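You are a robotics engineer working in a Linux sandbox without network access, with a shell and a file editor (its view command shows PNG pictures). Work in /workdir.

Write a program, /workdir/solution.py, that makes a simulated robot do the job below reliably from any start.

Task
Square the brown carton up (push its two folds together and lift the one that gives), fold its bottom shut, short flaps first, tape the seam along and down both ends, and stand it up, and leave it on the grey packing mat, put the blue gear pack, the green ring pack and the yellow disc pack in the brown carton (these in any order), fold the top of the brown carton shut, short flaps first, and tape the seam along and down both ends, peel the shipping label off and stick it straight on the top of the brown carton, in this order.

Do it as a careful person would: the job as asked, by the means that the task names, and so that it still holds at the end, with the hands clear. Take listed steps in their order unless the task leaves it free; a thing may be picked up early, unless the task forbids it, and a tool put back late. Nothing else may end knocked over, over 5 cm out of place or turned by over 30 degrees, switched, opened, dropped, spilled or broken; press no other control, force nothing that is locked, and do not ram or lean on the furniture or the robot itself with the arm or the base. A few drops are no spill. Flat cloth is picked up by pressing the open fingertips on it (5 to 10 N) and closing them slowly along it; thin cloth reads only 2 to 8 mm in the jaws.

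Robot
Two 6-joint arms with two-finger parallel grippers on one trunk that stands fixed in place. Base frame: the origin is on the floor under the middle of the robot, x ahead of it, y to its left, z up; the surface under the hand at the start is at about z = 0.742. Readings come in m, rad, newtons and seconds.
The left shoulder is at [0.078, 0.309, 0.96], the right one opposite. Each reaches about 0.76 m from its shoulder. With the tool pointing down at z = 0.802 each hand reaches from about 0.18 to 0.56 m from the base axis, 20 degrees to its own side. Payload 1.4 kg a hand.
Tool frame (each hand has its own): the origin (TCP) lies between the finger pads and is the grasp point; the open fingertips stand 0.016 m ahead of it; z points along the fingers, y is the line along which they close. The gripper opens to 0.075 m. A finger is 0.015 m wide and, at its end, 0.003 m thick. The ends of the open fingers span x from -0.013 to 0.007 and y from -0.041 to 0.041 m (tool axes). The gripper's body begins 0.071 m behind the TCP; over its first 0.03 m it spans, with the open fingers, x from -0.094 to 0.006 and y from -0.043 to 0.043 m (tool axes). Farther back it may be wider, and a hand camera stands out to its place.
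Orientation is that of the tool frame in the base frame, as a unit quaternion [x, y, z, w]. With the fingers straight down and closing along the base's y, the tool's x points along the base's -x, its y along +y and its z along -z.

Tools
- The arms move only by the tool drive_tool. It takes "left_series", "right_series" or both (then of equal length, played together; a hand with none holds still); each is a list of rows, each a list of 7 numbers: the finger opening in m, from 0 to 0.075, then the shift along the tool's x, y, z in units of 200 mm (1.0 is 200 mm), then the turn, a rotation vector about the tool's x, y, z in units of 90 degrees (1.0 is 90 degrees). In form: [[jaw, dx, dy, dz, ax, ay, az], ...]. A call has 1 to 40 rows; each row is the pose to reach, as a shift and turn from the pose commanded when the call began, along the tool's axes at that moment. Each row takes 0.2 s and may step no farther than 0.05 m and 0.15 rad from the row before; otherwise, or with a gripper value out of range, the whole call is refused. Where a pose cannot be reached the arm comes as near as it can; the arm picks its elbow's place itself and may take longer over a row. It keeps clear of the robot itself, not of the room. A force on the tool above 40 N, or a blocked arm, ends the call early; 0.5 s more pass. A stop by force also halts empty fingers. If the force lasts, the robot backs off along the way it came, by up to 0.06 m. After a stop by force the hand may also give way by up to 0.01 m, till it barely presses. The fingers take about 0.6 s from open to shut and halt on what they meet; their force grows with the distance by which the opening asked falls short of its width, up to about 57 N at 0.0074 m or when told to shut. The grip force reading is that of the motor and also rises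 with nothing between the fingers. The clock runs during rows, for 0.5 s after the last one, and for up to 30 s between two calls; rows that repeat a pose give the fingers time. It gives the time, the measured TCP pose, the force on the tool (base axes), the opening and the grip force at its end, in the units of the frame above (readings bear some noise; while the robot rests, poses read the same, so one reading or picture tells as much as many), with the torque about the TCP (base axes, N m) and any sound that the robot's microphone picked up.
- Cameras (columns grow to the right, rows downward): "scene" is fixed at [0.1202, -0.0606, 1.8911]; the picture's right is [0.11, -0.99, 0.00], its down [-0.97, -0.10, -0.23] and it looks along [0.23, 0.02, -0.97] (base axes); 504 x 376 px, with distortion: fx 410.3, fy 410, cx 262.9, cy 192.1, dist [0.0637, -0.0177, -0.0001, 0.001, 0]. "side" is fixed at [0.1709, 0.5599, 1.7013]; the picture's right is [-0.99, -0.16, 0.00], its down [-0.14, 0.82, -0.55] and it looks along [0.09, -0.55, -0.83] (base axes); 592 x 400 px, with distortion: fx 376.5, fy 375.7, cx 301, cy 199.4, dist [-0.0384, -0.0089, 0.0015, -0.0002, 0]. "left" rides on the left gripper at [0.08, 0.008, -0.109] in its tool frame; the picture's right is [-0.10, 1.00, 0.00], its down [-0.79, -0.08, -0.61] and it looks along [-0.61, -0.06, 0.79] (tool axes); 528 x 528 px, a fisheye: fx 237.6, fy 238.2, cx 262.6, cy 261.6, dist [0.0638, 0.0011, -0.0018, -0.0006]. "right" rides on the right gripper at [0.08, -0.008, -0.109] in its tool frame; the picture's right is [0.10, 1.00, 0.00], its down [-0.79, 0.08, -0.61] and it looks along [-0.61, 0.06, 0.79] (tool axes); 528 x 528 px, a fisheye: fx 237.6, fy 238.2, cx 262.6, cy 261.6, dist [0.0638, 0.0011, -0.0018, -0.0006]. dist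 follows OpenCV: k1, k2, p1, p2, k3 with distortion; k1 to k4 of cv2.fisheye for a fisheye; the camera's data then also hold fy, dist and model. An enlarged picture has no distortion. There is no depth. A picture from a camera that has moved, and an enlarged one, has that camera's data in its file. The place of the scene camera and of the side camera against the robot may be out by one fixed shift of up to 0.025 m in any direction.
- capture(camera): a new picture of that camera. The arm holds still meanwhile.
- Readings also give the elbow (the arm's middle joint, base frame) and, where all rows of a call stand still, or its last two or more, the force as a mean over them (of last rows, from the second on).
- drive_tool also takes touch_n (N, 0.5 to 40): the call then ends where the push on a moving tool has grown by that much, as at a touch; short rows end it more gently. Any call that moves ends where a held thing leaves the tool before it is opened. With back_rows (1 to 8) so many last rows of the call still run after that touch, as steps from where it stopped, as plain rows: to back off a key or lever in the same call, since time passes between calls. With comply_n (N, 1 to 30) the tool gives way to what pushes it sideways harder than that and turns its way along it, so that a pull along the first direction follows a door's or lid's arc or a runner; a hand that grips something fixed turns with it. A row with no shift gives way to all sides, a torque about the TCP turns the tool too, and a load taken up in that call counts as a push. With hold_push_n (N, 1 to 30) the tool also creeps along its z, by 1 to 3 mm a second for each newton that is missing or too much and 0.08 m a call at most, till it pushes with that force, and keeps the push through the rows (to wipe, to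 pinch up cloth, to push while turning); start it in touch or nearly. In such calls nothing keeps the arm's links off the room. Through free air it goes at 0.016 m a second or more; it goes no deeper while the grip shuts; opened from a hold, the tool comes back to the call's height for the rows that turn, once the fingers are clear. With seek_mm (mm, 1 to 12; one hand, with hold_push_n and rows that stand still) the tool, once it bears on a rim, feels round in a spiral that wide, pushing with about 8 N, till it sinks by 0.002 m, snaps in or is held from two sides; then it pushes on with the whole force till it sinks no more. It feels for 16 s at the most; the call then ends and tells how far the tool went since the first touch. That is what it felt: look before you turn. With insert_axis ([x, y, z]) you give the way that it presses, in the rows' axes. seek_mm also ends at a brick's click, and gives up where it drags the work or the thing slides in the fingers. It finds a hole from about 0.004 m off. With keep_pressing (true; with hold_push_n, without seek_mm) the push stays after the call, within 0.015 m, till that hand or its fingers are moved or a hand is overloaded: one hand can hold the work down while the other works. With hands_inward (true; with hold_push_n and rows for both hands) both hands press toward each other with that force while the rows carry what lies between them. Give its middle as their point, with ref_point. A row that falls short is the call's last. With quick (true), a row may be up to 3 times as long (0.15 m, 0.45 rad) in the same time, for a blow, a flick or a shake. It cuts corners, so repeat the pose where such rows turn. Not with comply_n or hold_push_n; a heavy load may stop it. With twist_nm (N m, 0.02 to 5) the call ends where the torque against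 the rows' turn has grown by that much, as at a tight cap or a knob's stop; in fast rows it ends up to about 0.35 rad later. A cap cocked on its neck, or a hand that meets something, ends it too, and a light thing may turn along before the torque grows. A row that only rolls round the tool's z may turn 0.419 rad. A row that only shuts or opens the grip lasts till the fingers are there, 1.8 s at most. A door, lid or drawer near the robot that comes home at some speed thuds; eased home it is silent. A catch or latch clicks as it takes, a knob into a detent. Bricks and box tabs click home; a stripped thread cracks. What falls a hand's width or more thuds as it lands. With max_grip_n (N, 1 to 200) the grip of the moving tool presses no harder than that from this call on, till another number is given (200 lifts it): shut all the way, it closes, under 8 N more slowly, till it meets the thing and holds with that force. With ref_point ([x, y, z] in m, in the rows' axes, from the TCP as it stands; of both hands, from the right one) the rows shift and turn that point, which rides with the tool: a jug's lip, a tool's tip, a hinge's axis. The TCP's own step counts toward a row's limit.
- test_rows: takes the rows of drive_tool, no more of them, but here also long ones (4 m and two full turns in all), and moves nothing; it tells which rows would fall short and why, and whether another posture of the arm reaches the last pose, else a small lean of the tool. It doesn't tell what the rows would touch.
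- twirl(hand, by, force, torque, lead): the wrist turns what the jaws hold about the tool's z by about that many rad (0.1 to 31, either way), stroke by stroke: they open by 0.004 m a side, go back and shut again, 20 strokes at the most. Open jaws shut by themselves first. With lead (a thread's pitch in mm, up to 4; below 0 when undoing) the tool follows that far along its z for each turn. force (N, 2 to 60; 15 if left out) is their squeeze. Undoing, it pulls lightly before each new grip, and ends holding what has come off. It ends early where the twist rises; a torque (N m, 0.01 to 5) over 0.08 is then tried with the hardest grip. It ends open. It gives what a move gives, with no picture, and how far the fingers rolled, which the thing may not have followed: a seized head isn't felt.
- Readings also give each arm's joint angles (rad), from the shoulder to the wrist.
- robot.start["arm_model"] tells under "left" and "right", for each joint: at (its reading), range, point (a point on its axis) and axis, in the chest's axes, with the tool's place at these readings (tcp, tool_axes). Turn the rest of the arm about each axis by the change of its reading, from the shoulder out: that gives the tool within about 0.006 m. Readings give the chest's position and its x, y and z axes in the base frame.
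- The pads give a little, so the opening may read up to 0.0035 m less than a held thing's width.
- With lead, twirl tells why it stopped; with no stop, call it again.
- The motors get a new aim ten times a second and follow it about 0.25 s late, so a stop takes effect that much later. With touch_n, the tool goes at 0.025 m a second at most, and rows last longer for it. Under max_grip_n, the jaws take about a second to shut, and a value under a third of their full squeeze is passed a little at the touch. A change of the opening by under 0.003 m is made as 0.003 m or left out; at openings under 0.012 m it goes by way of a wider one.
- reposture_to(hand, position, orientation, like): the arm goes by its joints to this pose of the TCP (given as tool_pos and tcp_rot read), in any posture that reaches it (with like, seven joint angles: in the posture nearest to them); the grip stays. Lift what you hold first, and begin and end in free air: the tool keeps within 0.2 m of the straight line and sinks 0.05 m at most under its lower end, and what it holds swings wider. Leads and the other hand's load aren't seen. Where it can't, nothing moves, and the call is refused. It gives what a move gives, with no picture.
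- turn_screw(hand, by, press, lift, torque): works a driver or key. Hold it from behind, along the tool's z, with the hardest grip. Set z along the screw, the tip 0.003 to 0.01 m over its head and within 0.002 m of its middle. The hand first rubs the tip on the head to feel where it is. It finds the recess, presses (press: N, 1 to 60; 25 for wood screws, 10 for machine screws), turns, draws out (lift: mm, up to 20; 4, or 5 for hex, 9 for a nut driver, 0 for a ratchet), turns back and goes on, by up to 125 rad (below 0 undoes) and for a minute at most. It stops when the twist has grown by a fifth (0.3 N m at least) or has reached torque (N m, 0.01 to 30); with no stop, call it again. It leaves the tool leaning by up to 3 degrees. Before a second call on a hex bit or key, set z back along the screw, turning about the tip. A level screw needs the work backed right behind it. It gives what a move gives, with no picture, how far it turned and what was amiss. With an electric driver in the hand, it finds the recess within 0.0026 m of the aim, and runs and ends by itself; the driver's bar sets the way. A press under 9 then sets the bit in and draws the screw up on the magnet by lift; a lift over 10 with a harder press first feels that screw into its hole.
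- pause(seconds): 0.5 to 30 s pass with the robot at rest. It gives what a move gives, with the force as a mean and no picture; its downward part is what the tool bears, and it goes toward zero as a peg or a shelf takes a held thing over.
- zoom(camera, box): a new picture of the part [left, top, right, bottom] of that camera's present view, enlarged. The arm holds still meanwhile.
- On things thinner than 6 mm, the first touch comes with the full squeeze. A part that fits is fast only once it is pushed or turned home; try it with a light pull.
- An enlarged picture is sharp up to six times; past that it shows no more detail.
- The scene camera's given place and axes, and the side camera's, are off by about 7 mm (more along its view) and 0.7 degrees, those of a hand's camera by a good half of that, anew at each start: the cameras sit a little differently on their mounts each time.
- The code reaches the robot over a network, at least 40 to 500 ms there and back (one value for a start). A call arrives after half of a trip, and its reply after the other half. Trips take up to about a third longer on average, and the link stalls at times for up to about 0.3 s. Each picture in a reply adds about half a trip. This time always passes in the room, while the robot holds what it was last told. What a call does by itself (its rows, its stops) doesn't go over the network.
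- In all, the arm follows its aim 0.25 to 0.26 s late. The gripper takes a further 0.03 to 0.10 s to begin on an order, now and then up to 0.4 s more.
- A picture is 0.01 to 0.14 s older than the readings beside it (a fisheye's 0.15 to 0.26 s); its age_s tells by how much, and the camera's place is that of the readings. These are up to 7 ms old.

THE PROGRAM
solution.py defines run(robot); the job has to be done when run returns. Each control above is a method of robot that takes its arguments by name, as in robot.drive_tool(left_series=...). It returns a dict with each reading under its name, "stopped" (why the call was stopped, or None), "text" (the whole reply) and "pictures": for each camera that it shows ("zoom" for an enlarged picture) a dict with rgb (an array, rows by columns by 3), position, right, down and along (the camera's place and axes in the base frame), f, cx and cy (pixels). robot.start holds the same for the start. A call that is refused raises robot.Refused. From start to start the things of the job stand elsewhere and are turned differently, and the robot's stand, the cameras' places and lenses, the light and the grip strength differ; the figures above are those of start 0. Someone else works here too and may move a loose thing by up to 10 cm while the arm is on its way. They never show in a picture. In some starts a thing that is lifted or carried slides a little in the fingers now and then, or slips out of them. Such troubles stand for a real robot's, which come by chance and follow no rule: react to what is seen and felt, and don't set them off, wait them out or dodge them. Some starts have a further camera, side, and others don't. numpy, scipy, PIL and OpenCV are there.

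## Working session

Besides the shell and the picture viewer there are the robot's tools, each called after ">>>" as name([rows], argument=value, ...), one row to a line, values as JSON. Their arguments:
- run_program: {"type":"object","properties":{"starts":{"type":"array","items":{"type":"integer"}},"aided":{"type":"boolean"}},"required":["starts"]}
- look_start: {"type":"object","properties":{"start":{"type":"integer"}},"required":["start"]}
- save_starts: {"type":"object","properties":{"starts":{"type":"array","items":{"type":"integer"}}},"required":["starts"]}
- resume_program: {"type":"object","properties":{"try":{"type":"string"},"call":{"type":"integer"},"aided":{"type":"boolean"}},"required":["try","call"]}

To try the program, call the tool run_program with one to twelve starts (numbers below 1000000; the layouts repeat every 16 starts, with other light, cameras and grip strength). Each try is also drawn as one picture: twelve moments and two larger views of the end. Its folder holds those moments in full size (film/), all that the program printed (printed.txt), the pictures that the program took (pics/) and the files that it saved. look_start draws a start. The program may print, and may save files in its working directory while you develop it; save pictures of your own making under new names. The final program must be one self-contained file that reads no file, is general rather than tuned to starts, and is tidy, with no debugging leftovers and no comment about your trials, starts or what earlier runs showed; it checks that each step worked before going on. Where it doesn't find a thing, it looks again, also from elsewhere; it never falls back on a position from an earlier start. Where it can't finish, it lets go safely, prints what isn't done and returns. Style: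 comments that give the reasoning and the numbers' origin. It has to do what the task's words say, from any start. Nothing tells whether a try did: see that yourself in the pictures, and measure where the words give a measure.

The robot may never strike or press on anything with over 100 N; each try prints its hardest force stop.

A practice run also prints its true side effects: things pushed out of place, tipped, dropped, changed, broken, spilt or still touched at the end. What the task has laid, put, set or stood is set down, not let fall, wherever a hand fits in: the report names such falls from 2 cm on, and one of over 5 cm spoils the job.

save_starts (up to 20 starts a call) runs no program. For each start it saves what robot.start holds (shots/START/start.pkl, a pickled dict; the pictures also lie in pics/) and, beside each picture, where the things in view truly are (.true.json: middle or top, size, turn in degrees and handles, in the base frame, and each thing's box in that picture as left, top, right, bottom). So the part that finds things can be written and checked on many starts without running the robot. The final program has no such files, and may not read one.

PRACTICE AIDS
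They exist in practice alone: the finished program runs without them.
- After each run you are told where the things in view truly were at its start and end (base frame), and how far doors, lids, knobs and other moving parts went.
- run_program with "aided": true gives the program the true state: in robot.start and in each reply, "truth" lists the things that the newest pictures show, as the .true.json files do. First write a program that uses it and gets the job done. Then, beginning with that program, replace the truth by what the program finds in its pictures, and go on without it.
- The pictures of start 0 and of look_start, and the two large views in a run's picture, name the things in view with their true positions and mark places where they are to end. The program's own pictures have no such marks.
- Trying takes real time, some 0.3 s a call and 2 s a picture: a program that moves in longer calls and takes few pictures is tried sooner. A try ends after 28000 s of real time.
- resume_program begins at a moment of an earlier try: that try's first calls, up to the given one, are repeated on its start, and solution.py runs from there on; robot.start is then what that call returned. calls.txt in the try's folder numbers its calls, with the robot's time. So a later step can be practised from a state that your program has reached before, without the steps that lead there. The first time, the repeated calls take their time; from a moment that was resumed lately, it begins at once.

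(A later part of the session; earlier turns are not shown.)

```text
815 The job is done.
815 END real 2633 cpu 93

start 100: the program ran to its end; ended at 1748 s after 867 calls; force stops 0; side effects: none; picture: runs/110_start100/film.png
truly, at the start (base frame, m): grey packing mat top [0.585, -0.25, 0.742], turned -90.0 degrees; blue gear pack middle [0.452, 0.23, 0.754], turned -51.0 degrees; brown carton inside top [0.528, -0.231, 0.82], turned -126.0 degrees; green ring pack middle [0.476, 0.001, 0.756], turned 156.0 degrees; yellow disc pack middle [0.484, 0.089, 0.754], turned 75.0 degrees; shipping label middle [0.686, 0.073, 0.815], turned -78.0 degrees; brown carton back bottom flap middle [0.405, -0.327, 0.753], turned to 0.0 degrees (shut 90.0, open 0.0); brown carton right bottom flap middle [0.387, -0.358, 0.746], turned to -0.0 degrees (shut 90.0, open 0.0); brown carton front bottom flap middle [0.492, -0.205, 0.744], turned to 0.0 degrees (shut 90.0, open 0.0); brown carton left bottom flap middle [0.516, -0.179, 0.75], turned to 0.0 degrees (shut 90.0, open 0.0); brown carton back wall middle [0.477, -0.379, 0.753], turned to 178.0 degrees (shut 90.0, open 0.0); brown carton left wall middle [0.585, -0.229, 0.75], turned to 2.0 degrees (shut 90.0, open 0.0)
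truly, at the end (base frame, m): brown carton middle [0.576, -0.166, 0.794], turned -86.0 degrees; grey packing mat top [0.585, -0.25, 0.742], turned -90.0 degrees; blue gear pack middle [0.493, -0.173, 0.763], turned -86.0 degrees; brown carton inside top [0.499, -0.171, 0.75], turned -86.0 degrees; green ring pack middle [0.55, -0.172, 0.764], turned 94.0 degrees; yellow disc pack middle [0.49, -0.169, 0.791], turned -86.0 degrees; shipping label middle [0.466, -0.182, 0.847], turned -178.0 degrees; brown carton right top flap middle [0.503, -0.248, 0.838], turned to 94.1 degrees (shut 90.0, open 0.0); brown carton right wall middle [0.506, -0.286, 0.794], turned to 87.4 degrees (shut 90.0, open 0.0); brown carton back top flap middle [0.461, -0.18, 0.845], turned to 90.3 degrees (shut 90.0, open 0.0); brown carton back wall middle [0.423, -0.183, 0.794], turned to 92.6 degrees (shut 90.0, open 0.0); red tape gun middle [0.574, -0.591, 0.769], turned 9.0 degrees; brown carton front top flap middle [0.538, -0.169, 0.845], turned to 90.3 degrees (shut 90.0, open 0.0)
truly, parts that move: brown carton back bottom flap turns from 90 (shut) to 0 (open) degrees: 0 at the start, -18.2 to 90.4 on the way, 90 at the end; brown carton right bottom flap turns from 90 (shut) to 0 (open) degrees: -0 at the start, -0 to 172 on the way, 89.7 at the end; brown carton front bottom flap turns from 90 (shut) to 0 (open) degrees: 0 at the start, -5.1 to 90.4 on the way, 90 at the end; brown carton left bottom flap turns from 90 (shut) to 0 (open) degrees: 0 at the start, -0.1 to 172 on the way, 89.7 at the end; brown carton back wall turns from 90 (shut) to 0 (open) degrees: 178 at the start, 45 to 178 on the way, 92.6 at the end; brown carton left wall turns from 90 (shut) to 0 (open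) degrees: 2 at the start, 2 to 135 on the way, 87.4 at the end; brown carton back top flap turns from 90 (shut) to 0 (open) degrees: 0 at the start, 0 to 90.4 on the way, 90.3 at the end; brown carton front top flap turns from 90 (shut) to 0 (open) degrees: 0 at the start, -20.3 to 90.4 on the way, 90.3 at the end
867 The job is done.
867 END real 2501 cpu 76

start 101: the program ran to its end; ended at 1891 s after 934 calls; force stops 0; side effects: none; picture: runs/110_start101/film.png
truly, at the start (base frame, m): brown carton middle [0.535, -0.275, 0.744], turned -90.0 degrees; grey packing mat top [0.535, -0.35, 0.742], turned -90.0 degrees; blue gear pack middle [0.576, -0.059, 0.754], turned 70.0 degrees; brown carton inside top [0.49, -0.275, 0.82], turned -90.0 degrees; green ring pack middle [0.374, -0.03, 0.755], turned 34.0 degrees; yellow disc pack middle [0.514, 0.106, 0.754], turned 22.0 degrees; shipping label middle [0.631, -0.04, 0.815], turned -90.0 degrees; brown carton left bottom flap middle [0.45, -0.24, 0.75], turned to 0.0 degrees (shut 90.0, open 0.0); brown carton front bottom flap middle [0.446, -0.275, 0.744], turned to 0.0 degrees (shut 90.0, open 0.0); brown carton back bottom flap middle [0.446, -0.425, 0.753], turned to 0.0 degrees (shut 90.0, open 0.0); brown carton left wall middle [0.535, -0.24, 0.75], turned to 2.0 degrees (shut 90.0, open 0.0); brown carton back wall middle [0.535, -0.425, 0.753], turned to 178.0 degrees (shut 90.0, open 0.0); brown carton left top flap middle [0.62, -0.24, 0.75], turned to 0.0 degrees (shut 90.0, open 0.0); brown carton front top flap middle [0.624, -0.275, 0.744], turned to 0.0 degrees (shut 90.0, open 0.0); brown carton back top flap middle [0.624, -0.425, 0.753], turned to 0.0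 degrees (shut 90.0, open 0.0)
truly, at the end (base frame, m): brown carton middle [0.533, -0.251, 0.794], turned -84.0 degrees; grey packing mat top [0.535, -0.35, 0.742], turned -90.0 degrees; blue gear pack middle [0.452, -0.263, 0.763], turned 96.0 degrees; brown carton inside top [0.457, -0.259, 0.75], turned -84.0 degrees; green ring pack middle [0.507, -0.256, 0.764], turned -84.0 degrees; yellow disc pack middle [0.451, -0.267, 0.791], turned -84.0 degrees; shipping label middle [0.423, -0.272, 0.847], turned -174.0 degrees; brown carton right top flap middle [0.463, -0.336, 0.839], turned to 93.6 degrees (shut 90.0, open 0.0); brown carton back top flap middle [0.419, -0.27, 0.845], turned to 90.3 degrees (shut 90.0, open 0.0); brown carton right wall middle [0.469, -0.373, 0.794], turned to 87.4 degrees (shut 90.0, open 0.0); brown carton back wall middle [0.381, -0.274, 0.794], turned to 92.6 degrees (shut 90.0, open 0.0); brown carton front top flap middle [0.495, -0.255, 0.845], turned to 90.3 degrees (shut 90.0, open 0.0); brown carton back bottom flap middle [0.419, -0.27, 0.744], turned to 90.0 degrees (shut 90.0, open 0.0); brown carton left top flap middle [0.45, -0.189, 0.839], turned to 93.5 degrees (shut 90.0, open 0.0); brown carton front bottom flap middle [0.495, -0.255, 0.744], turned to 90.0 degrees (shut 90.0, open 0.0); brown carton left wall middle [0.445, -0.151, 0.794], turned to 87.4 degrees (shut 90.0, open 0.0)
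truly, parts that move: brown carton left bottom flap turns from 90 (shut) to 0 (open) degrees: 0 at the start, 0 to 172 on the way, 89.7 at the end; brown carton front bottom flap turns from 90 (shut) to 0 (open) degrees: 0 at the start, -4.8 to 90.4 on the way, 90 at the end; brown carton back bottom flap turns from 90 (shut) to 0 (open) degrees: 0 at the start, -15 to 90.4 on the way, 90 at the end; brown carton left wall turns from 90 (shut) to 0 (open) degrees: 2 at the start, 2 to 135 on the way, 87.4 at the end; brown carton back wall turns from 90 (shut) to 0 (open) degrees: 178 at the start, 45 to 178 on the way, 92.6 at the end; brown carton left top flap turns from 90 (shut) to 0 (open) degrees: 0 at the start, 0 to 172 on the way, 93.5 at the end; brown carton front top flap turns from 90 (shut) to 0 (open) degrees: 0 at the start, -20.5 to 90.4 on the way, 90.3 at the end; brown carton back top flap turns from 90 (shut) to 0 (open) degrees: 0 at the start, -5.3 to 90.4 on the way, 90.3 at the end
315 'tape the bottom': a move was cut short (stopped in row 4 (right hand): the held thing left the tool; the commanded pose is now 
353 'tape the bottom': the gun wasn't caught.
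370 'tape the bottom': the gun wasn't caught.
389 'tape the bottom': a move was cut short (stopped in row 4 (right hand): the held thing left the tool; the commanded pose is now 
934 The job is done.
934 END real 2720 cpu 108

start 102: the program ran to its end; ended at 1431 s after 700 calls; force stops 1, the hardest at 40 N; side effects: none; picture: runs/110_start102/film.png
truly, at the start (base frame, m): grey packing mat top [0.385, -0.25, 0.742], turned -90.0 degrees; blue gear pack middle [0.365, 0.194, 0.754], turned -23.0 degrees; brown carton inside top [0.38, -0.178, 0.82], turned -172.0 degrees; green ring pack middle [0.233, 0.035, 0.755], turned -68.0 degrees; yellow disc pack middle [0.452, 0.069, 0.754], turned 3.0 degrees; shipping label middle [0.55, 0.064, 0.815], turned -101.0 degrees; brown carton left wall middle [0.42, -0.217, 0.75], turned to 2.0 degrees (shut 90.0, open 0.0); brown carton left bottom flap middle [0.409, -0.133, 0.75], turned to 0.0 degrees (shut 90.0, open 0.0); brown carton front bottom flap middle [0.374, -0.134, 0.744], turned to 0.0 degrees (shut 90.0, open 0.0); brown carton left top flap middle [0.432, -0.302, 0.75], turned to 0.0 degrees (shut 90.0, open 0.0); brown carton front top flap middle [0.397, -0.31, 0.744], turned to 0.0 degrees (shut 90.0, open 0.0); brown carton back wall middle [0.237, -0.242, 0.753], turned to 178.0 degrees (shut 90.0, open 0.0); brown carton back bottom flap middle [0.225, -0.154, 0.753], turned to 0.0 degrees (shut 90.0, open 0.0); brown carton right bottom flap middle [0.191, -0.163, 0.746], turned to -0.0 degrees (shut 90.0, open 0.0); brown carton back top flap middle [0.249, -0.33, 0.753], turned to 0.0 degrees (shut 90.0, open 0.0); label feeder middle [0.609, 0.052, 0.777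], turned -101.0 degrees
truly, at the end (base frame, m): brown carton middle [0.514, -0.157, 0.794], turned -84.0 degrees; grey packing mat top [0.385, -0.25, 0.742], turned -90.0 degrees; blue gear pack middle [0.433, -0.163, 0.763], turned 96.0 degrees; brown carton inside top [0.438, -0.165, 0.75], turned -84.0 degrees; green ring pack middle [0.489, -0.162, 0.764], turned 96.0 degrees; yellow disc pack middle [0.432, -0.162, 0.791], turned 95.0 degrees; shipping label middle [0.476, -0.171, 0.847], turned -176.0 degrees; red tape gun middle [0.373, -0.593, 0.769], turned 11.0 degrees; brown carton right top flap middle [0.444, -0.241, 0.839], turned to 93.3 degrees (shut 90.0, open 0.0); brown carton right wall middle [0.449, -0.279, 0.794], turned to 88.1 degrees (shut 90.0, open 0.0); brown carton back top flap middle [0.4, -0.174, 0.845], turned to 90.1 degrees (shut 90.0, open 0.0); brown carton back wall middle [0.362, -0.178, 0.794], turned to 91.9 degrees (shut 90.0, open 0.0); brown carton front top flap middle [0.476, -0.161, 0.845], turned to 90.4 degrees (shut 90.0, open 0.0); brown carton back bottom flap middle [0.4, -0.174, 0.744], turned to 90.0 degrees (shut 90.0, open 0.0)
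truly, parts that move: brown carton left wall turns from 90 (shut) to 0 (open) degrees: 2 at the start, 2 to 135 on the way, 88.1 at the end; brown carton left bottom flap turns from 90 (shut) to 0 (open) degrees: 0 at the start, 0 to 172 on the way, 89.7 at the end; brown carton front bottom flap turns from 90 (shut) to 0 (open) degrees: 0 at the start, -4.9 to 90.5 on the way, 90 at the end; brown carton left top flap turns from 90 (shut) to 0 (open) degrees: 0 at the start, -0.1 to 172 on the way, 93.2 at the end; brown carton front top flap turns from 90 (shut) to 0 (open) degrees: 0 at the start, -14.7 to 90.5 on the way, 90.4 at the end; brown carton back wall turns from 90 (shut) to 0 (open) degrees: 178 at the start, 45 to 178 on the way, 91.9 at the end; brown carton back bottom flap turns from 90 (shut) to 0 (open) degrees: 0 at the start, -15.9 to 90.4 on the way, 90 at the end; brown carton right bottom flap turns from 90 (shut) to 0 (open) degrees: -0 at the start, -0 to 171.5 on the way, 89.7 at the end
71 'square the carton up': a move was cut short (stopped in row 36 (right hand): the force on the tool passed its limit at 40 N (th
700 The job is done.
700 END real 2114 cpu 83

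start 103: the program ran to its end; ended at 1809 s after 954 calls; force stops 0; side effects: none; picture: runs/110_start103/film.png
truly, at the start (base frame, m): brown carton middle [0.526, -0.276, 0.744], turned -77.0 degrees; grey packing mat top [0.585, -0.3, 0.742], turned -90.0 degrees; blue gear pack middle [0.556, 0.147, 0.754], turned 41.0 degrees; brown carton inside top [0.483, -0.286, 0.82], turned -77.0 degrees; green ring pack middle [0.411, 0.105, 0.755], turned -96.0 degrees; yellow disc pack middle [0.506, -0.044, 0.754], turned 150.0 degrees; shipping label middle [0.747, 0.015, 0.815], turned -85.0 degrees; brown carton left bottom flap middle [0.435, -0.261, 0.75], turned to 0.0 degrees (shut 90.0, open 0.0); brown carton front bottom flap middle [0.439, -0.296, 0.744], turned to 0.0 degrees (shut 90.0, open 0.0); brown carton left wall middle [0.518, -0.242, 0.75], turned to 2.0 degrees (shut 90.0, open 0.0); brown carton left top flap middle [0.601, -0.223, 0.75], turned to 0.0 degrees (shut 90.0, open 0.0); brown carton back bottom flap middle [0.473, -0.442, 0.753], turned to 0.0 degrees (shut 90.0, open 0.0); brown carton front top flap middle [0.613, -0.256, 0.744], turned to 0.0 degrees (shut 90.0, open 0.0)
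truly, at the end (base frame, m): brown carton middle [0.581, -0.202, 0.794], turned -83.0 degrees; grey packing mat top [0.585, -0.3, 0.742], turned -90.0 degrees; blue gear pack middle [0.498, -0.215, 0.763], turned 97.0 degrees; brown carton inside top [0.505, -0.211, 0.75], turned -83.0 degrees; green ring pack middle [0.555, -0.209, 0.764], turned -82.0 degrees; yellow disc pack middle [0.5, -0.215, 0.791], turned 97.0 degrees; shipping label middle [0.471, -0.225, 0.847], turned -173.0 degrees; brown carton right top flap middle [0.513, -0.288, 0.84], turned to 92.1 degrees (shut 90.0, open 0.0); brown carton back top flap middle [0.467, -0.222, 0.845], turned to 90.3 degrees (shut 90.0, open 0.0); brown carton right wall middle [0.519, -0.325, 0.794], turned to 87.4 degrees (shut 90.0, open 0.0); brown carton back wall middle [0.429, -0.227, 0.794], turned to 92.6 degrees (shut 90.0, open 0.0); brown carton right bottom flap middle [0.513, -0.288, 0.747], turned to 89.7 degrees (shut 90.0, open 0.0); brown carton front top flap middle [0.543, -0.206, 0.845], turned to 90.2 degrees (shut 90.0, open 0.0); brown carton back bottom flap middle [0.467, -0.222, 0.744], turned to 90.0 degrees (shut 90.0, open 0.0); brown carton left top flap middle [0.498, -0.141, 0.84], turned to 91.5 degrees (shut 90.0, open 0.0)
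truly, parts that move: brown carton left bottom flap turns from 90 (shut) to 0 (open) degrees: 0 at the start, 0 to 172 on the way, 89.7 at the end; brown carton front bottom flap turns from 90 (shut) to 0 (open) degrees: 0 at the start, -4.5 to 90.3 on the way, 90 at the end; brown carton left wall turns from 90 (shut) to 0 (open) degrees: 2 at the start, 2 to 92.3 on the way, 87.4 at the end; brown carton left top flap turns from 90 (shut) to 0 (open) degrees: 0 at the start, -19.5 to 172 on the way, 91.5 at the end; brown carton back bottom flap turns from 90 (shut) to 0 (open) degrees: 0 at the start, -20 to 90.4 on the way, 90 at the end; brown carton front top flap turns from 90 (shut) to 0 (open) degrees: 0 at the start, -18.1 to 90.4 on the way, 90.2 at the end; brown carton right bottom flap turns from 90 (shut) to 0 (open) degrees: -0 at the start, -0 to 172 on the way, 89.7 at the end; brown carton back wall turns from 90 (shut) to 0 (open) degrees: 178 at the start, 45 to 178 on the way, 92.6 at the end
767 'tape the top': a move was cut short (stopped in row 4 (left hand): the arm was blocked (hand on something outside); the command
954 The job is done.
954 END real 2746 cpu 91

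start 104: the program ran to its end; ended at 1433 s after 721 calls; force stops 0; side effects: none; picture: runs/110_start104/film.png
truly, at the start (base frame, m): brown carton middle [0.385, -0.125, 0.744], turned -90.0 degrees; grey packing mat top [0.385, -0.2, 0.742], turned -90.0 degrees; blue gear pack middle [0.391, 0.185, 0.754], turned 66.0 degrees; brown carton inside top [0.34, -0.125, 0.82], turned -90.0 degrees; green ring pack middle [0.282, 0.074, 0.755], turned 126.0 degrees; yellow disc pack middle [0.48, 0.23, 0.754], turned 78.0 degrees; shipping label middle [0.481, 0.11, 0.815], turned -90.0 degrees; brown carton left bottom flap middle [0.3, -0.09, 0.75], turned to 0.0 degrees (shut 90.0, open 0.0); brown carton front bottom flap middle [0.296, -0.125, 0.744], turned to 0.0 degrees (shut 90.0, open 0.0); brown carton left wall middle [0.385, -0.09, 0.75], turned to 2.0 degrees (shut 90.0, open 0.0); brown carton back bottom flap middle [0.296, -0.275, 0.753], turned to 0.0 degrees (shut 90.0, open 0.0); brown carton back wall middle [0.385, -0.275, 0.753], turned to 178.0 degrees (shut 90.0, open 0.0); brown carton left top flap middle [0.47, -0.09, 0.75], turned to 0.0 degrees (shut 90.0, open 0.0); brown carton front top flap middle [0.474, -0.125, 0.744], turned to 0.0 degrees (shut 90.0, open 0.0); brown carton back top flap middle [0.474, -0.275, 0.753], turned to 0.0 degrees (shut 90.0, open 0.0); label feeder middle [0.541, 0.11, 0.777], turned -90.0 degrees
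truly, at the end (base frame, m): brown carton middle [0.516, -0.171, 0.794], turned -86.0 degrees; grey packing mat top [0.385, -0.2, 0.742], turned -90.0 degrees; blue gear pack middle [0.436, -0.182, 0.763], turned -85.0 degrees; brown carton inside top [0.439, -0.176, 0.75], turned -86.0 degrees; green ring pack middle [0.49, -0.177, 0.764], turned -86.0 degrees; yellow disc pack middle [0.433, -0.188, 0.791], turned 95.0 degrees; shipping label middle [0.475, -0.183, 0.847], turned -178.0 degrees; red tape gun middle [0.371, -0.545, 0.769], turned 10.0 degrees; brown carton right top flap middle [0.444, -0.253, 0.839], turned to 93.5 degrees (shut 90.0, open 0.0); brown carton right wall middle [0.448, -0.291, 0.794], turned to 87.4 degrees (shut 90.0, open 0.0); brown carton back top flap middle [0.401, -0.186, 0.845], turned to 90.1 degrees (shut 90.0, open 0.0); brown carton back wall middle [0.363, -0.189, 0.794], turned to 92.6 degrees (shut 90.0, open 0.0); brown carton front top flap middle [0.478, -0.173, 0.845], turned to 90.3 degrees (shut 90.0, open 0.0); brown carton back bottom flap middle [0.401, -0.186, 0.744], turned to 90.0 degrees (shut 90.0, open 0.0)
truly, parts that move: brown carton left bottom flap turns from 90 (shut) to 0 (open) degrees: 0 at the start, 0 to 172 on the way, 89.7 at the end; brown carton front bottom flap turns from 90 (shut) to 0 (open) degrees: 0 at the start, -5 to 90.2 on the way, 90 at the end; brown carton left wall turns from 90 (shut) to 0 (open) degrees: 2 at the start, 2 to 135.1 on the way, 87.4 at the end; brown carton back bottom flap turns from 90 (shut) to 0 (open) degrees: 0 at the start, -17.1 to 90.4 on the way, 90 at the end; brown carton back wall turns from 90 (shut) to 0 (open) degrees: 178 at the start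, 45 to 178 on the way, 92.6 at the end; brown carton left top flap turns from 90 (shut) to 0 (open) degrees: 0 at the start, 0 to 172 on the way, 91.7 at the end; brown carton front top flap turns from 90 (shut) to 0 (open) degrees: 0 at the start, -17.2 to 90.4 on the way, 90.3 at the end; brown carton back top flap turns from 90 (shut) to 0 (open) degrees: 0 at the start, -0.6 to 90.3 on the way, 90.1 at the end
336 'put the green pack in': the green pack is no longer where it was.
642 'tape the top': a pose was out of reach.
721 The job is done.
721 END real 2242 cpu 85

start 106: the program ran to its end; ended at 2010 s after 835 calls; force stops 0; side effects: none; picture: runs/110_start106/film.png
truly, at the start (base frame, m): brown carton middle [0.504, -0.13, 0.744], turned -92.0 degrees; grey packing mat top [0.485, -0.15, 0.742], turned -90.0 degrees; blue gear pack middle [0.482, 0.146, 0.754], turned -116.0 degrees; brown carton inside top [0.46, -0.128, 0.82], turned -92.0 degrees; green ring pack middle [0.344, 0.148, 0.755], turned -24.0 degrees; yellow disc pack middle [0.433, 0.242, 0.754], turned -89.0 degrees; shipping label middle [0.655, 0.084, 0.815], turned -103.0 degrees; brown carton left bottom flap middle [0.421, -0.092, 0.75], turned to 0.0 degrees (shut 90.0, open 0.0); brown carton front bottom flap middle [0.416, -0.127, 0.744], turned to 0.0 degrees (shut 90.0, open 0.0); brown carton back bottom flap middle [0.409, -0.276, 0.753], turned to 0.0 degrees (shut 90.0, open 0.0); brown carton left wall middle [0.506, -0.095, 0.75], turned to 2.0 degrees (shut 90.0, open 0.0); brown carton right bottom flap middle [0.412, -0.312, 0.746], turned to -0.0 degrees (shut 90.0, open 0.0); brown carton back wall middle [0.498, -0.28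, 0.753], turned to 178.0 degrees (shut 90.0, open 0.0); brown carton right wall middle [0.497, -0.315, 0.746], turned to 2.0 degrees (shut 90.0, open 0.0); brown carton left top flap middle [0.591, -0.099, 0.75], turned to 0.0 degrees (shut 90.0, open 0.0); brown carton front top flap middle [0.593, -0.134, 0.744], turned to 0.0 degrees (shut 90.0, open 0.0)
truly, at the end (base frame, m): brown carton middle [0.512, -0.154, 0.794], turned -85.0 degrees; grey packing mat top [0.485, -0.15, 0.742], turned -90.0 degrees; blue gear pack middle [0.429, -0.165, 0.763], turned 96.0 degrees; brown carton inside top [0.436, -0.161, 0.75], turned -85.0 degrees; green ring pack middle [0.485, -0.161, 0.764], turned -85.0 degrees; yellow disc pack middle [0.427, -0.16, 0.791], turned -85.0 degrees; shipping label middle [0.473, -0.167, 0.847], turned -175.0 degrees; red tape gun middle [0.47, -0.493, 0.769], turned 9.0 degrees; brown carton right top flap middle [0.441, -0.239, 0.835], turned to 98.5 degrees (shut 90.0, open 0.0); brown carton right wall middle [0.446, -0.276, 0.794], turned to 87.4 degrees (shut 90.0, open 0.0); brown carton back top flap middle [0.398, -0.171, 0.845], turned to 90.3 degrees (shut 90.0, open 0.0); brown carton back wall middle [0.36, -0.175, 0.794], turned to 92.6 degrees (shut 90.0, open 0.0); brown carton right bottom flap middle [0.441, -0.238, 0.747], turned to 89.7 degrees (shut 90.0, open 0.0); brown carton front top flap middle [0.474, -0.158, 0.845], turned to 90.5 degrees (shut 90.0, open 0.0); brown carton back bottom flap middle [0.398, -0.171, 0.744], turned to 90.0 degrees (shut 90.0, open 0.0)
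truly, parts that move: brown carton left bottom flap turns from 90 (shut) to 0 (open) degrees: 0 at the start, 0 to 172 on the way, 89.7 at the end; brown carton front bottom flap turns from 90 (shut) to 0 (open) degrees: 0 at the start, -4.9 to 90.5 on the way, 90 at the end; brown carton back bottom flap turns from 90 (shut) to 0 (open) degrees: 0 at the start, -16.8 to 90.5 on the way, 90 at the end; brown carton left wall turns from 90 (shut) to 0 (open) degrees: 2 at the start, 2 to 90.4 on the way, 87.4 at the end; brown carton right bottom flap turns from 90 (shut) to 0 (open) degrees: -0 at the start, -0.2 to 172 on the way, 89.7 at the end; brown carton back wall turns from 90 (shut) to 0 (open) degrees: 178 at the start, 45 to 178 on the way, 92.6 at the end; brown carton right wall turns from 90 (shut) to 0 (open) degrees: 2 at the start, 2 to 135 on the way, 87.4 at the end; brown carton left top flap turns from 90 (shut) to 0 (open) degrees: 0 at the start, 0 to 172 on the way, 97.1 at the end
835 The job is done.
835 END real 2828 cpu 88

start 108: the program ran to its end; ended at 1000 s after 456 calls; force stops 0; side effects: none; picture: runs/110_start108/film.png
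truly, at the start (base frame, m): brown carton middle [0.498, -0.217, 0.744], turned -96.0 degrees; grey packing mat top [0.485, -0.25, 0.742], turned -90.0 degrees; blue gear pack middle [0.542, 0.076, 0.754], turned -101.0 degrees; brown carton inside top [0.454, -0.212, 0.82], turned -96.0 degrees; green ring pack middle [0.363, 0.034, 0.755], turned 170.0 degrees; yellow disc pack middle [0.438, 0.191, 0.754], turned 176.0 degrees; shipping label middle [0.657, -0.007, 0.815], turned -94.0 degrees; brown carton front bottom flap middle [0.41, -0.208, 0.744], turned to 0.0 degrees (shut 90.0, open 0.0); brown carton left bottom flap middle [0.417, -0.173, 0.75], turned to 0.0 degrees (shut 90.0, open 0.0); brown carton back bottom flap middle [0.395, -0.357, 0.753], turned to 0.0 degrees (shut 90.0, open 0.0); brown carton left wall middle [0.501, -0.182, 0.75], turned to 2.0 degrees (shut 90.0, open 0.0); brown carton back wall middle [0.483, -0.366, 0.753], turned to 178.0 degrees (shut 90.0, open 0.0); brown carton left top flap middle [0.586, -0.19, 0.75], turned to 0.0 degrees (shut 90.0, open 0.0); brown carton front top flap middle [0.586, -0.226, 0.744], turned to 0.0 degrees (shut 90.0, open 0.0); brown carton back top flap middle [0.572, -0.375, 0.753], turned to 0.0 degrees (shut 90.0, open 0.0); red tape gun middle [0.469, -0.591, 0.769], turned 10.0 degrees
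truly, at the end (base frame, m): brown carton middle [0.517, -0.16, 0.794], turned -85.0 degrees; grey packing mat top [0.485, -0.25, 0.742], turned -90.0 degrees; blue gear pack middle [0.542, 0.076, 0.754], turned -101.0 degrees; brown carton inside top [0.44, -0.167, 0.75], turned -85.0 degrees; green ring pack middle [0.486, -0.16, 0.764], turned 95.0 degrees; yellow disc pack middle [0.438, 0.191, 0.754], turned 176.0 degrees; shipping label middle [0.657, -0.007, 0.815], turned -94.0 degrees; brown carton left top flap middle [0.431, -0.057, 0.879], turned to 0.0 degrees (shut 90.0, open 0.0); brown carton left wall middle [0.431, -0.057, 0.794], turned to 88.6 degrees (shut 90.0, open 0.0); brown carton left bottom flap middle [0.435, -0.095, 0.748], turned to 90.0 degrees (shut 90.0, open 0.0); brown carton front top flap middle [0.518, -0.16, 0.883], turned to -1.9 degrees (shut 90.0, open 0.0); brown carton back top flap middle [0.365, -0.177, 0.883], turned to 1.2 degrees (shut 90.0, open 0.0); brown carton front bottom flap middle [0.479, -0.164, 0.744], turned to 90.3 degrees (shut 90.0, open 0.0); brown carton back wall middle [0.364, -0.177, 0.794], turned to 91.4 degrees (shut 90.0, open 0.0); label feeder middle [0.717, -0.011, 0.777], turned -94.0 degrees; brown carton back bottom flap middle [0.402, -0.173, 0.744], turned to 90.2 degrees (shut 90.0, open 0.0)
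truly, parts that move: brown carton front bottom flap turns from 90 (shut) to 0 (open) degrees: 0 at the start, -4.2 to 90.5 on the way, 90.3 at the end; brown carton left bottom flap turns from 90 (shut) to 0 (open) degrees: 0 at the start, 0 to 172 on the way, 90 at the end; brown carton back bottom flap turns from 90 (shut) to 0 (open) degrees: 0 at the start, -18.5 to 90.5 on the way, 90.2 at the end; brown carton left wall turns from 90 (shut) to 0 (open) degrees: 2 at the start, 2 to 135 on the way, 88.6 at the end; brown carton back wall turns from 90 (shut) to 0 (open) degrees: 178 at the start, 45 to 178 on the way, 91.4 at the end; brown carton left top flap turns from 90 (shut) to 0 (open) degrees: 0 at the start, 0 to 0 on the way, 0 at the end; brown carton front top flap turns from 90 (shut) to 0 (open) degrees: 0 at the start, -17.1 to 4.6 on the way, -1.9 at the end; brown carton back top flap turns from 90 (shut) to 0 (open) degrees: 0 at the start, 0 to 5.9 on the way, 1.2 at the end
419 'put the blue pack in': the right hand has no room to bring the blue pack.
426 'put the blue pack in': the right hand has no room to bring the blue pack.
432 'put the blue pack in': the right hand has no room to bring the blue pack.
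438 'put the blue pack in': the right hand has no room to bring the blue pack.
444 'put the blue pack in': the right hand has no room to bring the blue pack.
450 'put the blue pack in': the right hand has no room to bring the blue pack.
456 'put the blue pack in': the right hand has no room to bring the blue pack.
456 END troubles
456 END real 1542 cpu 53

start 110: the program ran to its end; ended at 842 s after 258 calls; force stops 0; side effects: none; picture: runs/110_start110/film.png
truly, at the start (base frame, m): brown carton middle [0.341, -0.294, 0.744], turned -84.0 degrees; grey packing mat top [0.385, -0.3, 0.742], turned -90.0 degrees; blue gear pack middle [0.426, 0.098, 0.754], turned -161.0 degrees; brown carton inside top [0.296, -0.298, 0.82], turned -84.0 degrees; green ring pack middle [0.241, -0.043, 0.755], turned -4.0 degrees; yellow disc pack middle [0.315, 0.092, 0.754], turned 27.0 degrees; shipping label middle [0.527, -0.027, 0.815], turned -61.0 degrees; brown carton left wall middle [0.337, -0.259, 0.75], turned to 2.0 degrees (shut 90.0, open 0.0); brown carton left bottom flap middle [0.253, -0.267, 0.75], turned to 0.0 degrees (shut 90.0, open 0.0); brown carton front bottom flap middle [0.252, -0.303, 0.744], turned to 0.0 degrees (shut 90.0, open 0.0); brown carton left top flap middle [0.422, -0.25, 0.75], turned to 0.0 degrees (shut 90.0, open 0.0); brown carton front top flap middle [0.429, -0.285, 0.744], turned to 0.0 degrees (shut 90.0, open 0.0); brown carton back wall middle [0.356, -0.443, 0.753], turned to 178.0 degrees (shut 90.0, open 0.0); brown carton back bottom flap middle [0.267, -0.452, 0.753], turned to 0.0 degrees (shut 90.0, open 0.0); brown carton back top flap middle [0.444, -0.434, 0.753], turned to 0.0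 degrees (shut 90.0, open 0.0); brown carton right wall middle [0.359, -0.478, 0.746], turned to 2.0 degrees (shut 90.0, open 0.0)
truly, at the end (base frame, m): brown carton middle [0.421, -0.017, 0.786], turned -56.0 degrees; grey packing mat top [0.385, -0.3, 0.742], turned -90.0 degrees; blue gear pack middle [0.426, 0.098, 0.754], turned -161.0 degrees; brown carton inside top [0.364, -0.055, 0.843], turned -56.0 degrees; green ring pack middle [0.227, -0.05, 0.755], turned -4.0 degrees; yellow disc pack middle [0.315, 0.092, 0.754], turned 27.0 degrees; shipping label middle [0.382, 0.123, 0.796], turned 13.0 degrees; red tape gun middle [0.369, -0.641, 0.769], turned 10.0 degrees; brown carton left bottom flap middle [0.331, -0.034, 0.769], turned to -0.9 degrees (shut 90.0, open 0.0); brown carton left wall middle [0.397, 0.01, 0.798], turned to 6.9 degrees (shut 90.0, open 0.0); brown carton front bottom flap middle [0.351, -0.064, 0.756], turned to 1.4 degrees (shut 90.0, open 0.0); brown carton left top flap middle [0.463, 0.055, 0.829], turned to -0.6 degrees (shut 90.0, open 0.0); brown carton front top flap middle [0.489, 0.029, 0.818], turned to 1.0 degrees (shut 90.0, open 0.0); brown carton right bottom flap middle [0.455, -0.216, 0.765], turned to 0.2 degrees (shut 90.0, open 0.0); brown carton back bottom flap middle [0.428, -0.191, 0.775], turned to 0.3 degrees (shut 90.0, open 0.0); leaflet middle [0.706, -0.395, 0.873], turned -102.0 degrees
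truly, parts that move: brown carton left wall turns from 90 (shut) to 0 (open) degrees: 2 at the start, 2 to 13.5 on the way, 6.9 at the end; brown carton left bottom flap turns from 90 (shut) to 0 (open) degrees: 0 at the start, -1.1 to 2.1 on the way, -0.9 at the end; brown carton front bottom flap turns from 90 (shut) to 0 (open) degrees: 0 at the start, -1.8 to 1.6 on the way, 1.4 at the end; brown carton left top flap turns from 90 (shut) to 0 (open) degrees: 0 at the start, -0.6 to 0 on the way, -0.6 at the end; brown carton front top flap turns from 90 (shut) to 0 (open) degrees: 0 at the start, 0 to 1 on the way, 1 at the end; brown carton back wall turns from 90 (shut) to 0 (open) degrees: 178 at the start, 166.5 to 178 on the way, 173.1 at the end; brown carton back bottom flap turns from 90 (shut) to 0 (open) degrees: 0 at the start, 0 to 0.4 on the way, 0.3 at the end; brown carton back top flap turns from 90 (shut) to 0 (open) degrees: 0 at the start, -0.6 to 0 on the way, -0.5 at the end
78 'square the carton up': a move was cut short (stopped in row 39 (right hand): the arm was blocked (hand on something outside); t
111 'square the carton up': the carton is not to be seen.
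140 'square the carton up': the carton is not to be seen.
170 'square the carton up': the carton is not to be seen.
200 'square the carton up': the carton is not to be seen.
229 'square the carton up': the carton is not to be seen.
258 'square the carton up': the carton is not to be seen.
258 END troubles
258 END real 1253 cpu 255

start 111: the program ran to its end; ended at 1570 s after 776 calls; force stops 0; side effects: pk label is still touched; picture: runs/110_start111/film.png
truly, at the start (base frame, m): grey packing mat top [0.385, -0.25, 0.742], turned -90.0 degrees; blue gear pack middle [0.421, 0.026, 0.754], turned -21.0 degrees; brown carton inside top [0.383, -0.174, 0.82], turned -117.0 degrees; green ring pack middle [0.493, 0.206, 0.755], turned 77.0 degrees; yellow disc pack middle [0.277, 0.13, 0.754], turned 139.0 degrees; shipping label middle [0.585, -0.022, 0.815], turned -65.0 degrees; brown carton left bottom flap middle [0.363, -0.124, 0.75], turned to 0.0 degrees (shut 90.0, open 0.0); brown carton front bottom flap middle [0.344, -0.154, 0.744], turned to 0.0 degrees (shut 90.0, open 0.0); brown carton left wall middle [0.439, -0.163, 0.75], turned to 2.0 degrees (shut 90.0, open 0.0); brown carton back bottom flap middle [0.276, -0.288, 0.753], turned to 0.0 degrees (shut 90.0, open 0.0); brown carton back wall middle [0.356, -0.328, 0.753], turned to 178.0 degrees (shut 90.0, open 0.0); brown carton left top flap middle [0.515, -0.201, 0.75], turned to 0.0 degrees (shut 90.0, open 0.0); brown carton front top flap middle [0.503, -0.234, 0.744], turned to 0.0 degrees (shut 90.0, open 0.0); brown carton right bottom flap middle [0.264, -0.321, 0.746], turned to -0.0 degrees (shut 90.0, open 0.0); brown carton right wall middle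 [0.34, -0.359, 0.746], turned to 2.0 degrees (shut 90.0, open 0.0); brown carton back top flap middle [0.435, -0.368, 0.753], turned to 0.0 degrees (shut 90.0, open 0.0)
truly, at the end (base frame, m): brown carton middle [0.516, -0.241, 0.794], turned -85.0 degrees; grey packing mat top [0.385, -0.25, 0.742], turned -90.0 degrees; blue gear pack middle [0.435, -0.25, 0.763], turned 95.0 degrees; brown carton inside top [0.439, -0.248, 0.75], turned -85.0 degrees; green ring pack middle [0.491, -0.25, 0.764], turned 95.0 degrees; yellow disc pack middle [0.432, -0.258, 0.791], turned -85.0 degrees; shipping label middle [0.284, -0.479, 0.996], turned -30.0 degrees; brown carton right top flap middle [0.444, -0.324, 0.839], turned to 92.5 degrees (shut 90.0, open 0.0); red tape gun middle [0.372, -0.594, 0.769], turned 11.0 degrees; brown carton back top flap middle [0.401, -0.257, 0.845], turned to 90.1 degrees (shut 90.0, open 0.0); brown carton right wall middle [0.449, -0.362, 0.794], turned to 87.5 degrees (shut 90.0, open 0.0); brown carton back wall middle [0.363, -0.261, 0.794], turned to 92.5 degrees (shut 90.0, open 0.0); brown carton front top flap middle [0.478, -0.244, 0.845], turned to 90.3 degrees (shut 90.0, open 0.0); brown carton right bottom flap middle [0.444, -0.324, 0.747], turned to 89.7 degrees (shut 90.0, open 0.0); brown carton back bottom flap middle [0.401, -0.257, 0.744], turned to 90.0 degrees (shut 90.0, open 0.0); brown carton left top flap middle [0.434, -0.177, 0.84], turned to 92.2 degrees (shut 90.0, open 0.0)
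truly, parts that move: brown carton left bottom flap turns from 90 (shut) to 0 (open) degrees: 0 at the start, 0 to 172 on the way, 89.7 at the end; brown carton front bottom flap turns from 90 (shut) to 0 (open) degrees: 0 at the start, -4.7 to 90.3 on the way, 90 at the end; brown carton left wall turns from 90 (shut) to 0 (open) degrees: 2 at the start, 2 to 91.8 on the way, 87.5 at the end; brown carton back bottom flap turns from 90 (shut) to 0 (open) degrees: 0 at the start, -17.5 to 90.4 on the way, 90 at the end; brown carton back wall turns from 90 (shut) to 0 (open) degrees: 178 at the start, 45 to 178 on the way, 92.5 at the end; brown carton left top flap turns from 90 (shut) to 0 (open) degrees: 0 at the start, -0.1 to 172 on the way, 92.2 at the end; brown carton front top flap turns from 90 (shut) to 0 (open) degrees: 0 at the start, -16.9 to 90.4 on the way, 90.3 at the end; brown carton right bottom flap turns from 90 (shut) to 0 (open) degrees: -0 at the start, -0 to 172 on the way, 89.7 at the end
569 'tape the top': a move was cut short (stopped in row 4 (left hand): the arm was blocked (hand on something outside); the command
618 'tape the top': a move was cut short (stopped in row 4 (left hand): the arm was blocked (hand on something outside); the command
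759 'stick the label on': a move was cut short (stopped in row 4 (left hand): the arm was blocked; the commanded pose is now the mea
776 The job is done.
776 END real 2413 cpu 95
```

```bash
cd /workdir && echo "--108" && sed -n '/== put the green/,$p' runs/110_start108/log.txt | cut -c1-170 | head -30; echo "--110"; head -60 runs/110_start110/log.txt | cut -c1-200; echo "--111"; sed -n '/== tape the top/,$p' runs/110_start111/log.txt | cut -c1-260
```

```text
--108
== put the green pack in at call 417, t 868, real 1388
  saw 419 blue pack 1.00 [535 77 753] yaw 78.9 [] moved [1 -1 -2] [0.0 0.1 -0.0]
   plan l bring the blue pack -0.03 [1 49 1 8 0] 2:reach
   plan r bring the blue pack -0.09 [85 31 -0 13 26] 0:reach 2:reach
Trouble with the step 'put the blue pack in': the right hand has no room to bring the blue pack.
  saw 426 blue pack 1.00 [535 77 754] yaw 78.7 [] moved [-0 -0 1] [-0.1 0.1 -0.2]
   plan l bring the blue pack -0.09 [1 49 1 8 1] 2:reach
   plan r bring the blue pack -0.09 [68 32 -0 0 0] 0:reach 2:reach
Trouble with the step 'put the blue pack in': the right hand has no room to bring the blue pack.
  saw 432 blue pack 1.00 [535 77 754] yaw 78.7 [] moved [0 -0 -0] [-0.0 0.1 -0.0]
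   plan l bring the blue pack -0.14 [1 49 1 0 0] 2:reach
   plan r bring the blue pack -0.12 [0 41 1 24 1] 0:reach 2:carton6#75=-2
Trouble with the step 'put the blue pack in': the right hand has no room to bring the blue pack.
  saw 438 blue pack 1.00 [535 77 753] yaw 78.9 [] moved [-0 0 -1] [0.0 0.2 0.2]
   plan l bring the blue pack -0.13 [1 49 1 0 1] 2:reach
   plan r bring the blue pack -0.10 [17 33 -0 0 -0] 0:reach
Trouble with the step 'put the blue pack in': the right hand has no room to bring the blue pack.
  saw 444 blue pack 1.00 [536 78 752] yaw 79.0 [] moved [1 0 -1] [0.1 0.1 0.1]
   plan l bring the blue pack -0.18 [1 49 1 29 1] 2:reach
   plan r bring the blue pack -0.04 [218 42 1 0 -56] 0:reach 2:carton6#75=-1
Trouble with the step 'put the blue pack in': the right hand has no room to bring the blue pack.
  saw 450 blue pack 1.00 [536 77 753] yaw 78.8 [] moved [0 -1 0] [0.0 0.2 -0.2]
   plan l bring the blue pack -0.28 [1 50 1 0 298] 2:reach
   plan r bring the blue pack -0.04 [25 42 1 249 -0] 0:reach 2:carton6#75=-1
Trouble with the step 'put the blue pack in': the right hand has no room to bring the blue pack.
  saw 456 blue pack 1.00 [536 77 753] yaw 78.8 [] moved [-0 -0 0] [0.1 0.2 -0.0]
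   plan l bring the blue pack -0.32 [1 49 1 1 1] 2:reach
   plan r bring the blue pack -0.04 [259 42 1 0 -211] 0:reach 2:carton6#75=-1
Trouble with the step 'put the blue pack in': the right hand has no room to bring the blue pack.
END troubles
--110
   found carton 0.73 gun 0.84 feeder 0.84 green pack 0.96 blue pack 0.99 yellow pack 0.80
  saw 27 carton 0.93 [345 -361 821] yaw -84.2 [3 0 -0 0 -1 -0 -0 -0 -0] moved [0 0 0] [0.0 0.0 0.0]
      err [-1.3 1.4 0.3] -0.2 bbf=0 fbf=0 lbf=0 rbf=-0 btf=0 ftf=0 ltf=0 rtf=-0 bw=178 lw=2 rw=2
  saw 29 gun 0.92 [367 -634 770] yaw 10.0 [] moved [1 0 1] [0.1 -0.1 -0.3]
== find the things at call 29, t 59, real 86
== make room at call 29, t 59, real 86
   plan r slide the carton -0.50 [85 17 140] 6:j6+
    check 31 0.90 0.90 [0 -1 0]
    check 37 0.89 0.89 [0 -3 0]
   lag [16 -5 0][-18 -3 -0][-6 8 1] [0 -0 0][-2 -5 -3][0 -7 -2]
   lag [9 -3 0][-26 1 -1][-4 4 4] [1 -0 0][-2 -4 -3][0 -7 -2]
  saw 47 carton 0.98 [405 -315 821] yaw -104.8 [2 2 -0 -0 -1 0 -0 -1 -1] moved [-2 -4 0] [0.2 0.1 3.2]
      err [-0.3 -0.4 0.4] 0.2 bbf=0 fbf=0 lbf=0 rbf=-0 btf=0 ftf=0 ltf=0 rtf=0 bw=178 lw=2 rw=2
== slide the flat carton into reach at call 47, t 96, real 140
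    check 50 0.96 0.96 [-2 -0 1]
    check 51 0.94 0.86 [-0 1 0]
   fits [-0.66 0.01 0.01 -0.68 -0.43 0.99 0.99 0.99]
  saw 66 carton 0.99 [433 -250 822] yaw -102.9 [2 3 -0 -0 -1 0 -0 -2 -1] moved [11 0 1] [0.1 -0.1 1.9]
      err [-0.7 -0.7 1.7] 0.1 bbf=0 fbf=1 lbf=-1 rbf=0 btf=-1 ftf=0 ltf=0 rtf=1 bw=178 lw=2 rw=2
    check 69 0.95 0.95 [-1 0 0]
    check 70 0.93 0.90 [-1 0 -1]
   >> 78 ['stopped in row 39 (right hand): the arm was blocked (hand on something outside); the commanded pose is now the measured one']
Trouble with the step 'square the carton up': a move was cut short (stopped in row 39 (right hand): the arm was blocked (hand on something outside); the commanded pose is now the measured one).
   fits [-0.79 -1.16 -1.14 -1.14 -0.40 -0.46 -0.14 -0.27]
   fits [-0.79 -1.16 -1.14 -1.14 -0.40 -0.46 -0.14 -0.27 -0.35 -0.50 -0.22 -0.34]
   fits [-0.40 -0.64 -0.06 -0.18 -0.23 -0.29 -0.04 0.09]
   fits [-0.40 -0.64 -0.06 -0.18 -0.23 -0.29 -0.04 0.09 -0.07 -0.28 0.01 -0.02]
   fits [-0.46 -0.33 -0.47 -0.70 -0.47 -0.28 -0.38 -0.40]
   fits [-0.46 -0.33 -0.47 -0.70 -0.47 -0.28 -0.38 -0.40 -1.02 -0.74 -0.38 -1.56]
Trouble with the step 'square the carton up': the carton is not to be seen.
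   fits [-0.81 -1.14 -1.13 -1.13 -0.28 -0.15 -0.12 -0.32]
   fits [-0.81 -1.14 -1.13 -1.13 -0.28 -0.15 -0.12 -0.32 -0.34 -0.30 -0.17 -0.32]
   fits [0.09 -0.97 -0.14 -0.34 -0.10 -0.05 -0.00 -0.32]
   fits [0.09 -0.97 -0.14 -0.34 -0.10 -0.05 -0.00 -0.32 -0.15 -0.89 -1.57 -1.62]
   fits [-0.63 -0.28 -0.64 -0.39 -0.23 -0.21 -0.38 -0.26]
   fits [-0.63 -0.28 -0.64 -0.39 -0.23 -0.21 -0.38 -0.26 -0.26 -0.56 -0.39 -0.73]
Trouble with the step 'square the carton up': the carton is not to be seen.
   fits [-0.78 -1.16 -1.17 -0.99 -0.41 -0.22 -0.51 -0.26]
   fits [-0.78 -1.16 -1.17 -0.99 -0.41 -0.22 -0.51 -0.26 -0.32 -0.52 -0.13 -0.29]
   fits [0.13 -0.09 -0.43 -0.68 -0.04 -0.01 -0.21 0.13]
   fits [0.13 -0.09 -0.43 -0.68 -0.04 -0.01 -0.21 0.13 -1.03 -0.13 -0.95 -0.88]
   fits [-0.45 -0.64 -0.57 -0.56 -0.39 -0.39 -0.48 -0.47]
   fits [-0.45 -0.64 -0.57 -0.56 -0.39 -0.39 -0.48 -0.47 -1.34 -0.37 -1.53 -0.88]
Trouble with the step 'square the carton up': the carton is not to be seen.
   fits [-0.67 -1.14 -1.21 -1.04 -0.24 -0.41 -0.32 -0.22]
   fits [-0.67 -1.14 -1.21 -1.04 -0.24 -0.41 -0.32 -0.22 -1.75 -0.09 -0.14 -0.21]
   fits [-0.47 -0.45 -0.46 -0.70 -0.54 -0.44 -0.41 -0.36]
   fits [-0.47 -0.45 -0.46 -0.70 -0.54 -0.44 -0.41 -0.36 -0.47 -1.18 -1.58 -0.31]
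   fits [-0.40 -0.02 -0.21 -0.77 0.03 0.02 0.06 -0.21]
   fits [-0.40 -0.02 -0.21 -0.77 0.03 0.02 0.06 -0.21 -0.70 0.03 -1.45 -1.57]
Trouble with the step 'square the carton up': the carton is not to be seen.
   fits [-0.73 -1.13 -1.16 -1.02 -0.38 -0.46 -0.28 -0.27]
   fits [-0.73 -1.13 -1.16 -1.02 -0.38 -0.46 -0.28 -0.27 -0.47 -0.25 -0.14 -0.28]
   fits [-0.35 -0.53 -0.65 -0.66 -0.42 -0.58 -0.48 -0.56]
   fits [-0.35 -0.53 -0.65 -0.66 -0.42 -0.58 -0.48 -0.56 -1.37 -1.49 -1.56 -1.48]
   fits [-0.86 -0.26 -0.57 -0.34 -0.27 -0.10 -0.16 -0.12]
   fits [-0.86 -0.26 -0.57 -0.34 -0.27 -0.10 -0.16 -0.12 -1.05 -0.83 -0.41 -0.30]
Trouble with the step 'square the carton up': the carton is not to be seen.
   fits [-0.83 -1.14 -1.19 -1.12 -0.22 -0.36 -0.29 -0.22]
   fits [-0.83 -1.14 -1.19 -1.12 -0.22 -0.36 -0.29 -0.22 -0.31 -1.52 -1.67 -1.75]
--111
== tape the top at call 736, t 1467, real 2242
   white area 0.11
  saw 738 carton 0.77 [435 -251 796] yaw -85.5 [92 90 90 92 92 95 89 89 93] moved [0 0 0] [0.0 0.0 0.0]
      err [-0.7 -1.2 1.5] -0.1 bbf=90 fbf=90 lbf=90 rbf=90 btf=90 ftf=90 ltf=92 rtf=92 bw=92 lw=88 rw=88
   fits [0.66 0.66]
  saw 740 feeder 0.66 [643 3 777] yaw -66.5 [] moved [1 -2 -1] [-0.1 0.3 -1.3]
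   plan l peel the label 0.02 [-20 -9 45 -1 -1] 1:carton3#55=0 3:reach 4:j6- 5:j6-
  saw 743 feeder 0.61 [641 4 779] yaw -66.2 [] moved [-2 0 2] [0.3 -0.4 0.3]
   label gap 0.0
== peeled at call 748, t 1497, real 2278
  saw 750 carton 0.52 [434 -251 795] yaw -85.0 [93 90 90 92 92 95 89 89 93] moved [-1 0 -1] [-0.0 -0.4 0.5]
      err [-1.8 0.1 1.1] 0.4 bbf=90 fbf=90 lbf=90 rbf=90 btf=90 ftf=90 ltf=92 rtf=92 bw=92 lw=88 rw=88
   >> 759 ['stopped in row 4 (left hand): the arm was blocked; the commanded pose is now the measured one']
Trouble with the step 'stick the label on': a move was cut short (stopped in row 4 (left hand): the arm was blocked; the commanded pose is now the measured one).
  saw 770 carton 0.79 [435 -250 796] yaw -85.4 [92 89 90 91 92 95 89 89 93] moved [1 0 0] [-0.2 -0.1 -0.4]
      err [-0.8 -0.7 1.5] 0.0 bbf=90 fbf=90 lbf=90 rbf=90 btf=90 ftf=90 ltf=92 rtf=92 bw=92 lw=88 rw=88
   white area 0.53
  saw 772 carton 0.79 [435 -250 796] yaw -85.4 [92 89 90 91 92 95 89 89 93] moved [0 0 0] [0.0 0.0 0.0]
      err [-0.8 -0.7 1.5] 0.0 bbf=90 fbf=90 lbf=90 rbf=90 btf=90 ftf=90 ltf=92 rtf=92 bw=92 lw=88 rw=88
== stick the label on at call 772, t 1553, real 2383
== leave the carton on the mat at call 772, t 1553, real 2383
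  saw 774 gun 0.81 [366 -592 770] yaw 10.4 [] moved [1 -2 0] [-0.0 -0.1 1.0]
== put the gun back at call 774, t 1559, real 2394
The job is done.
END real 2413 cpu 95
```

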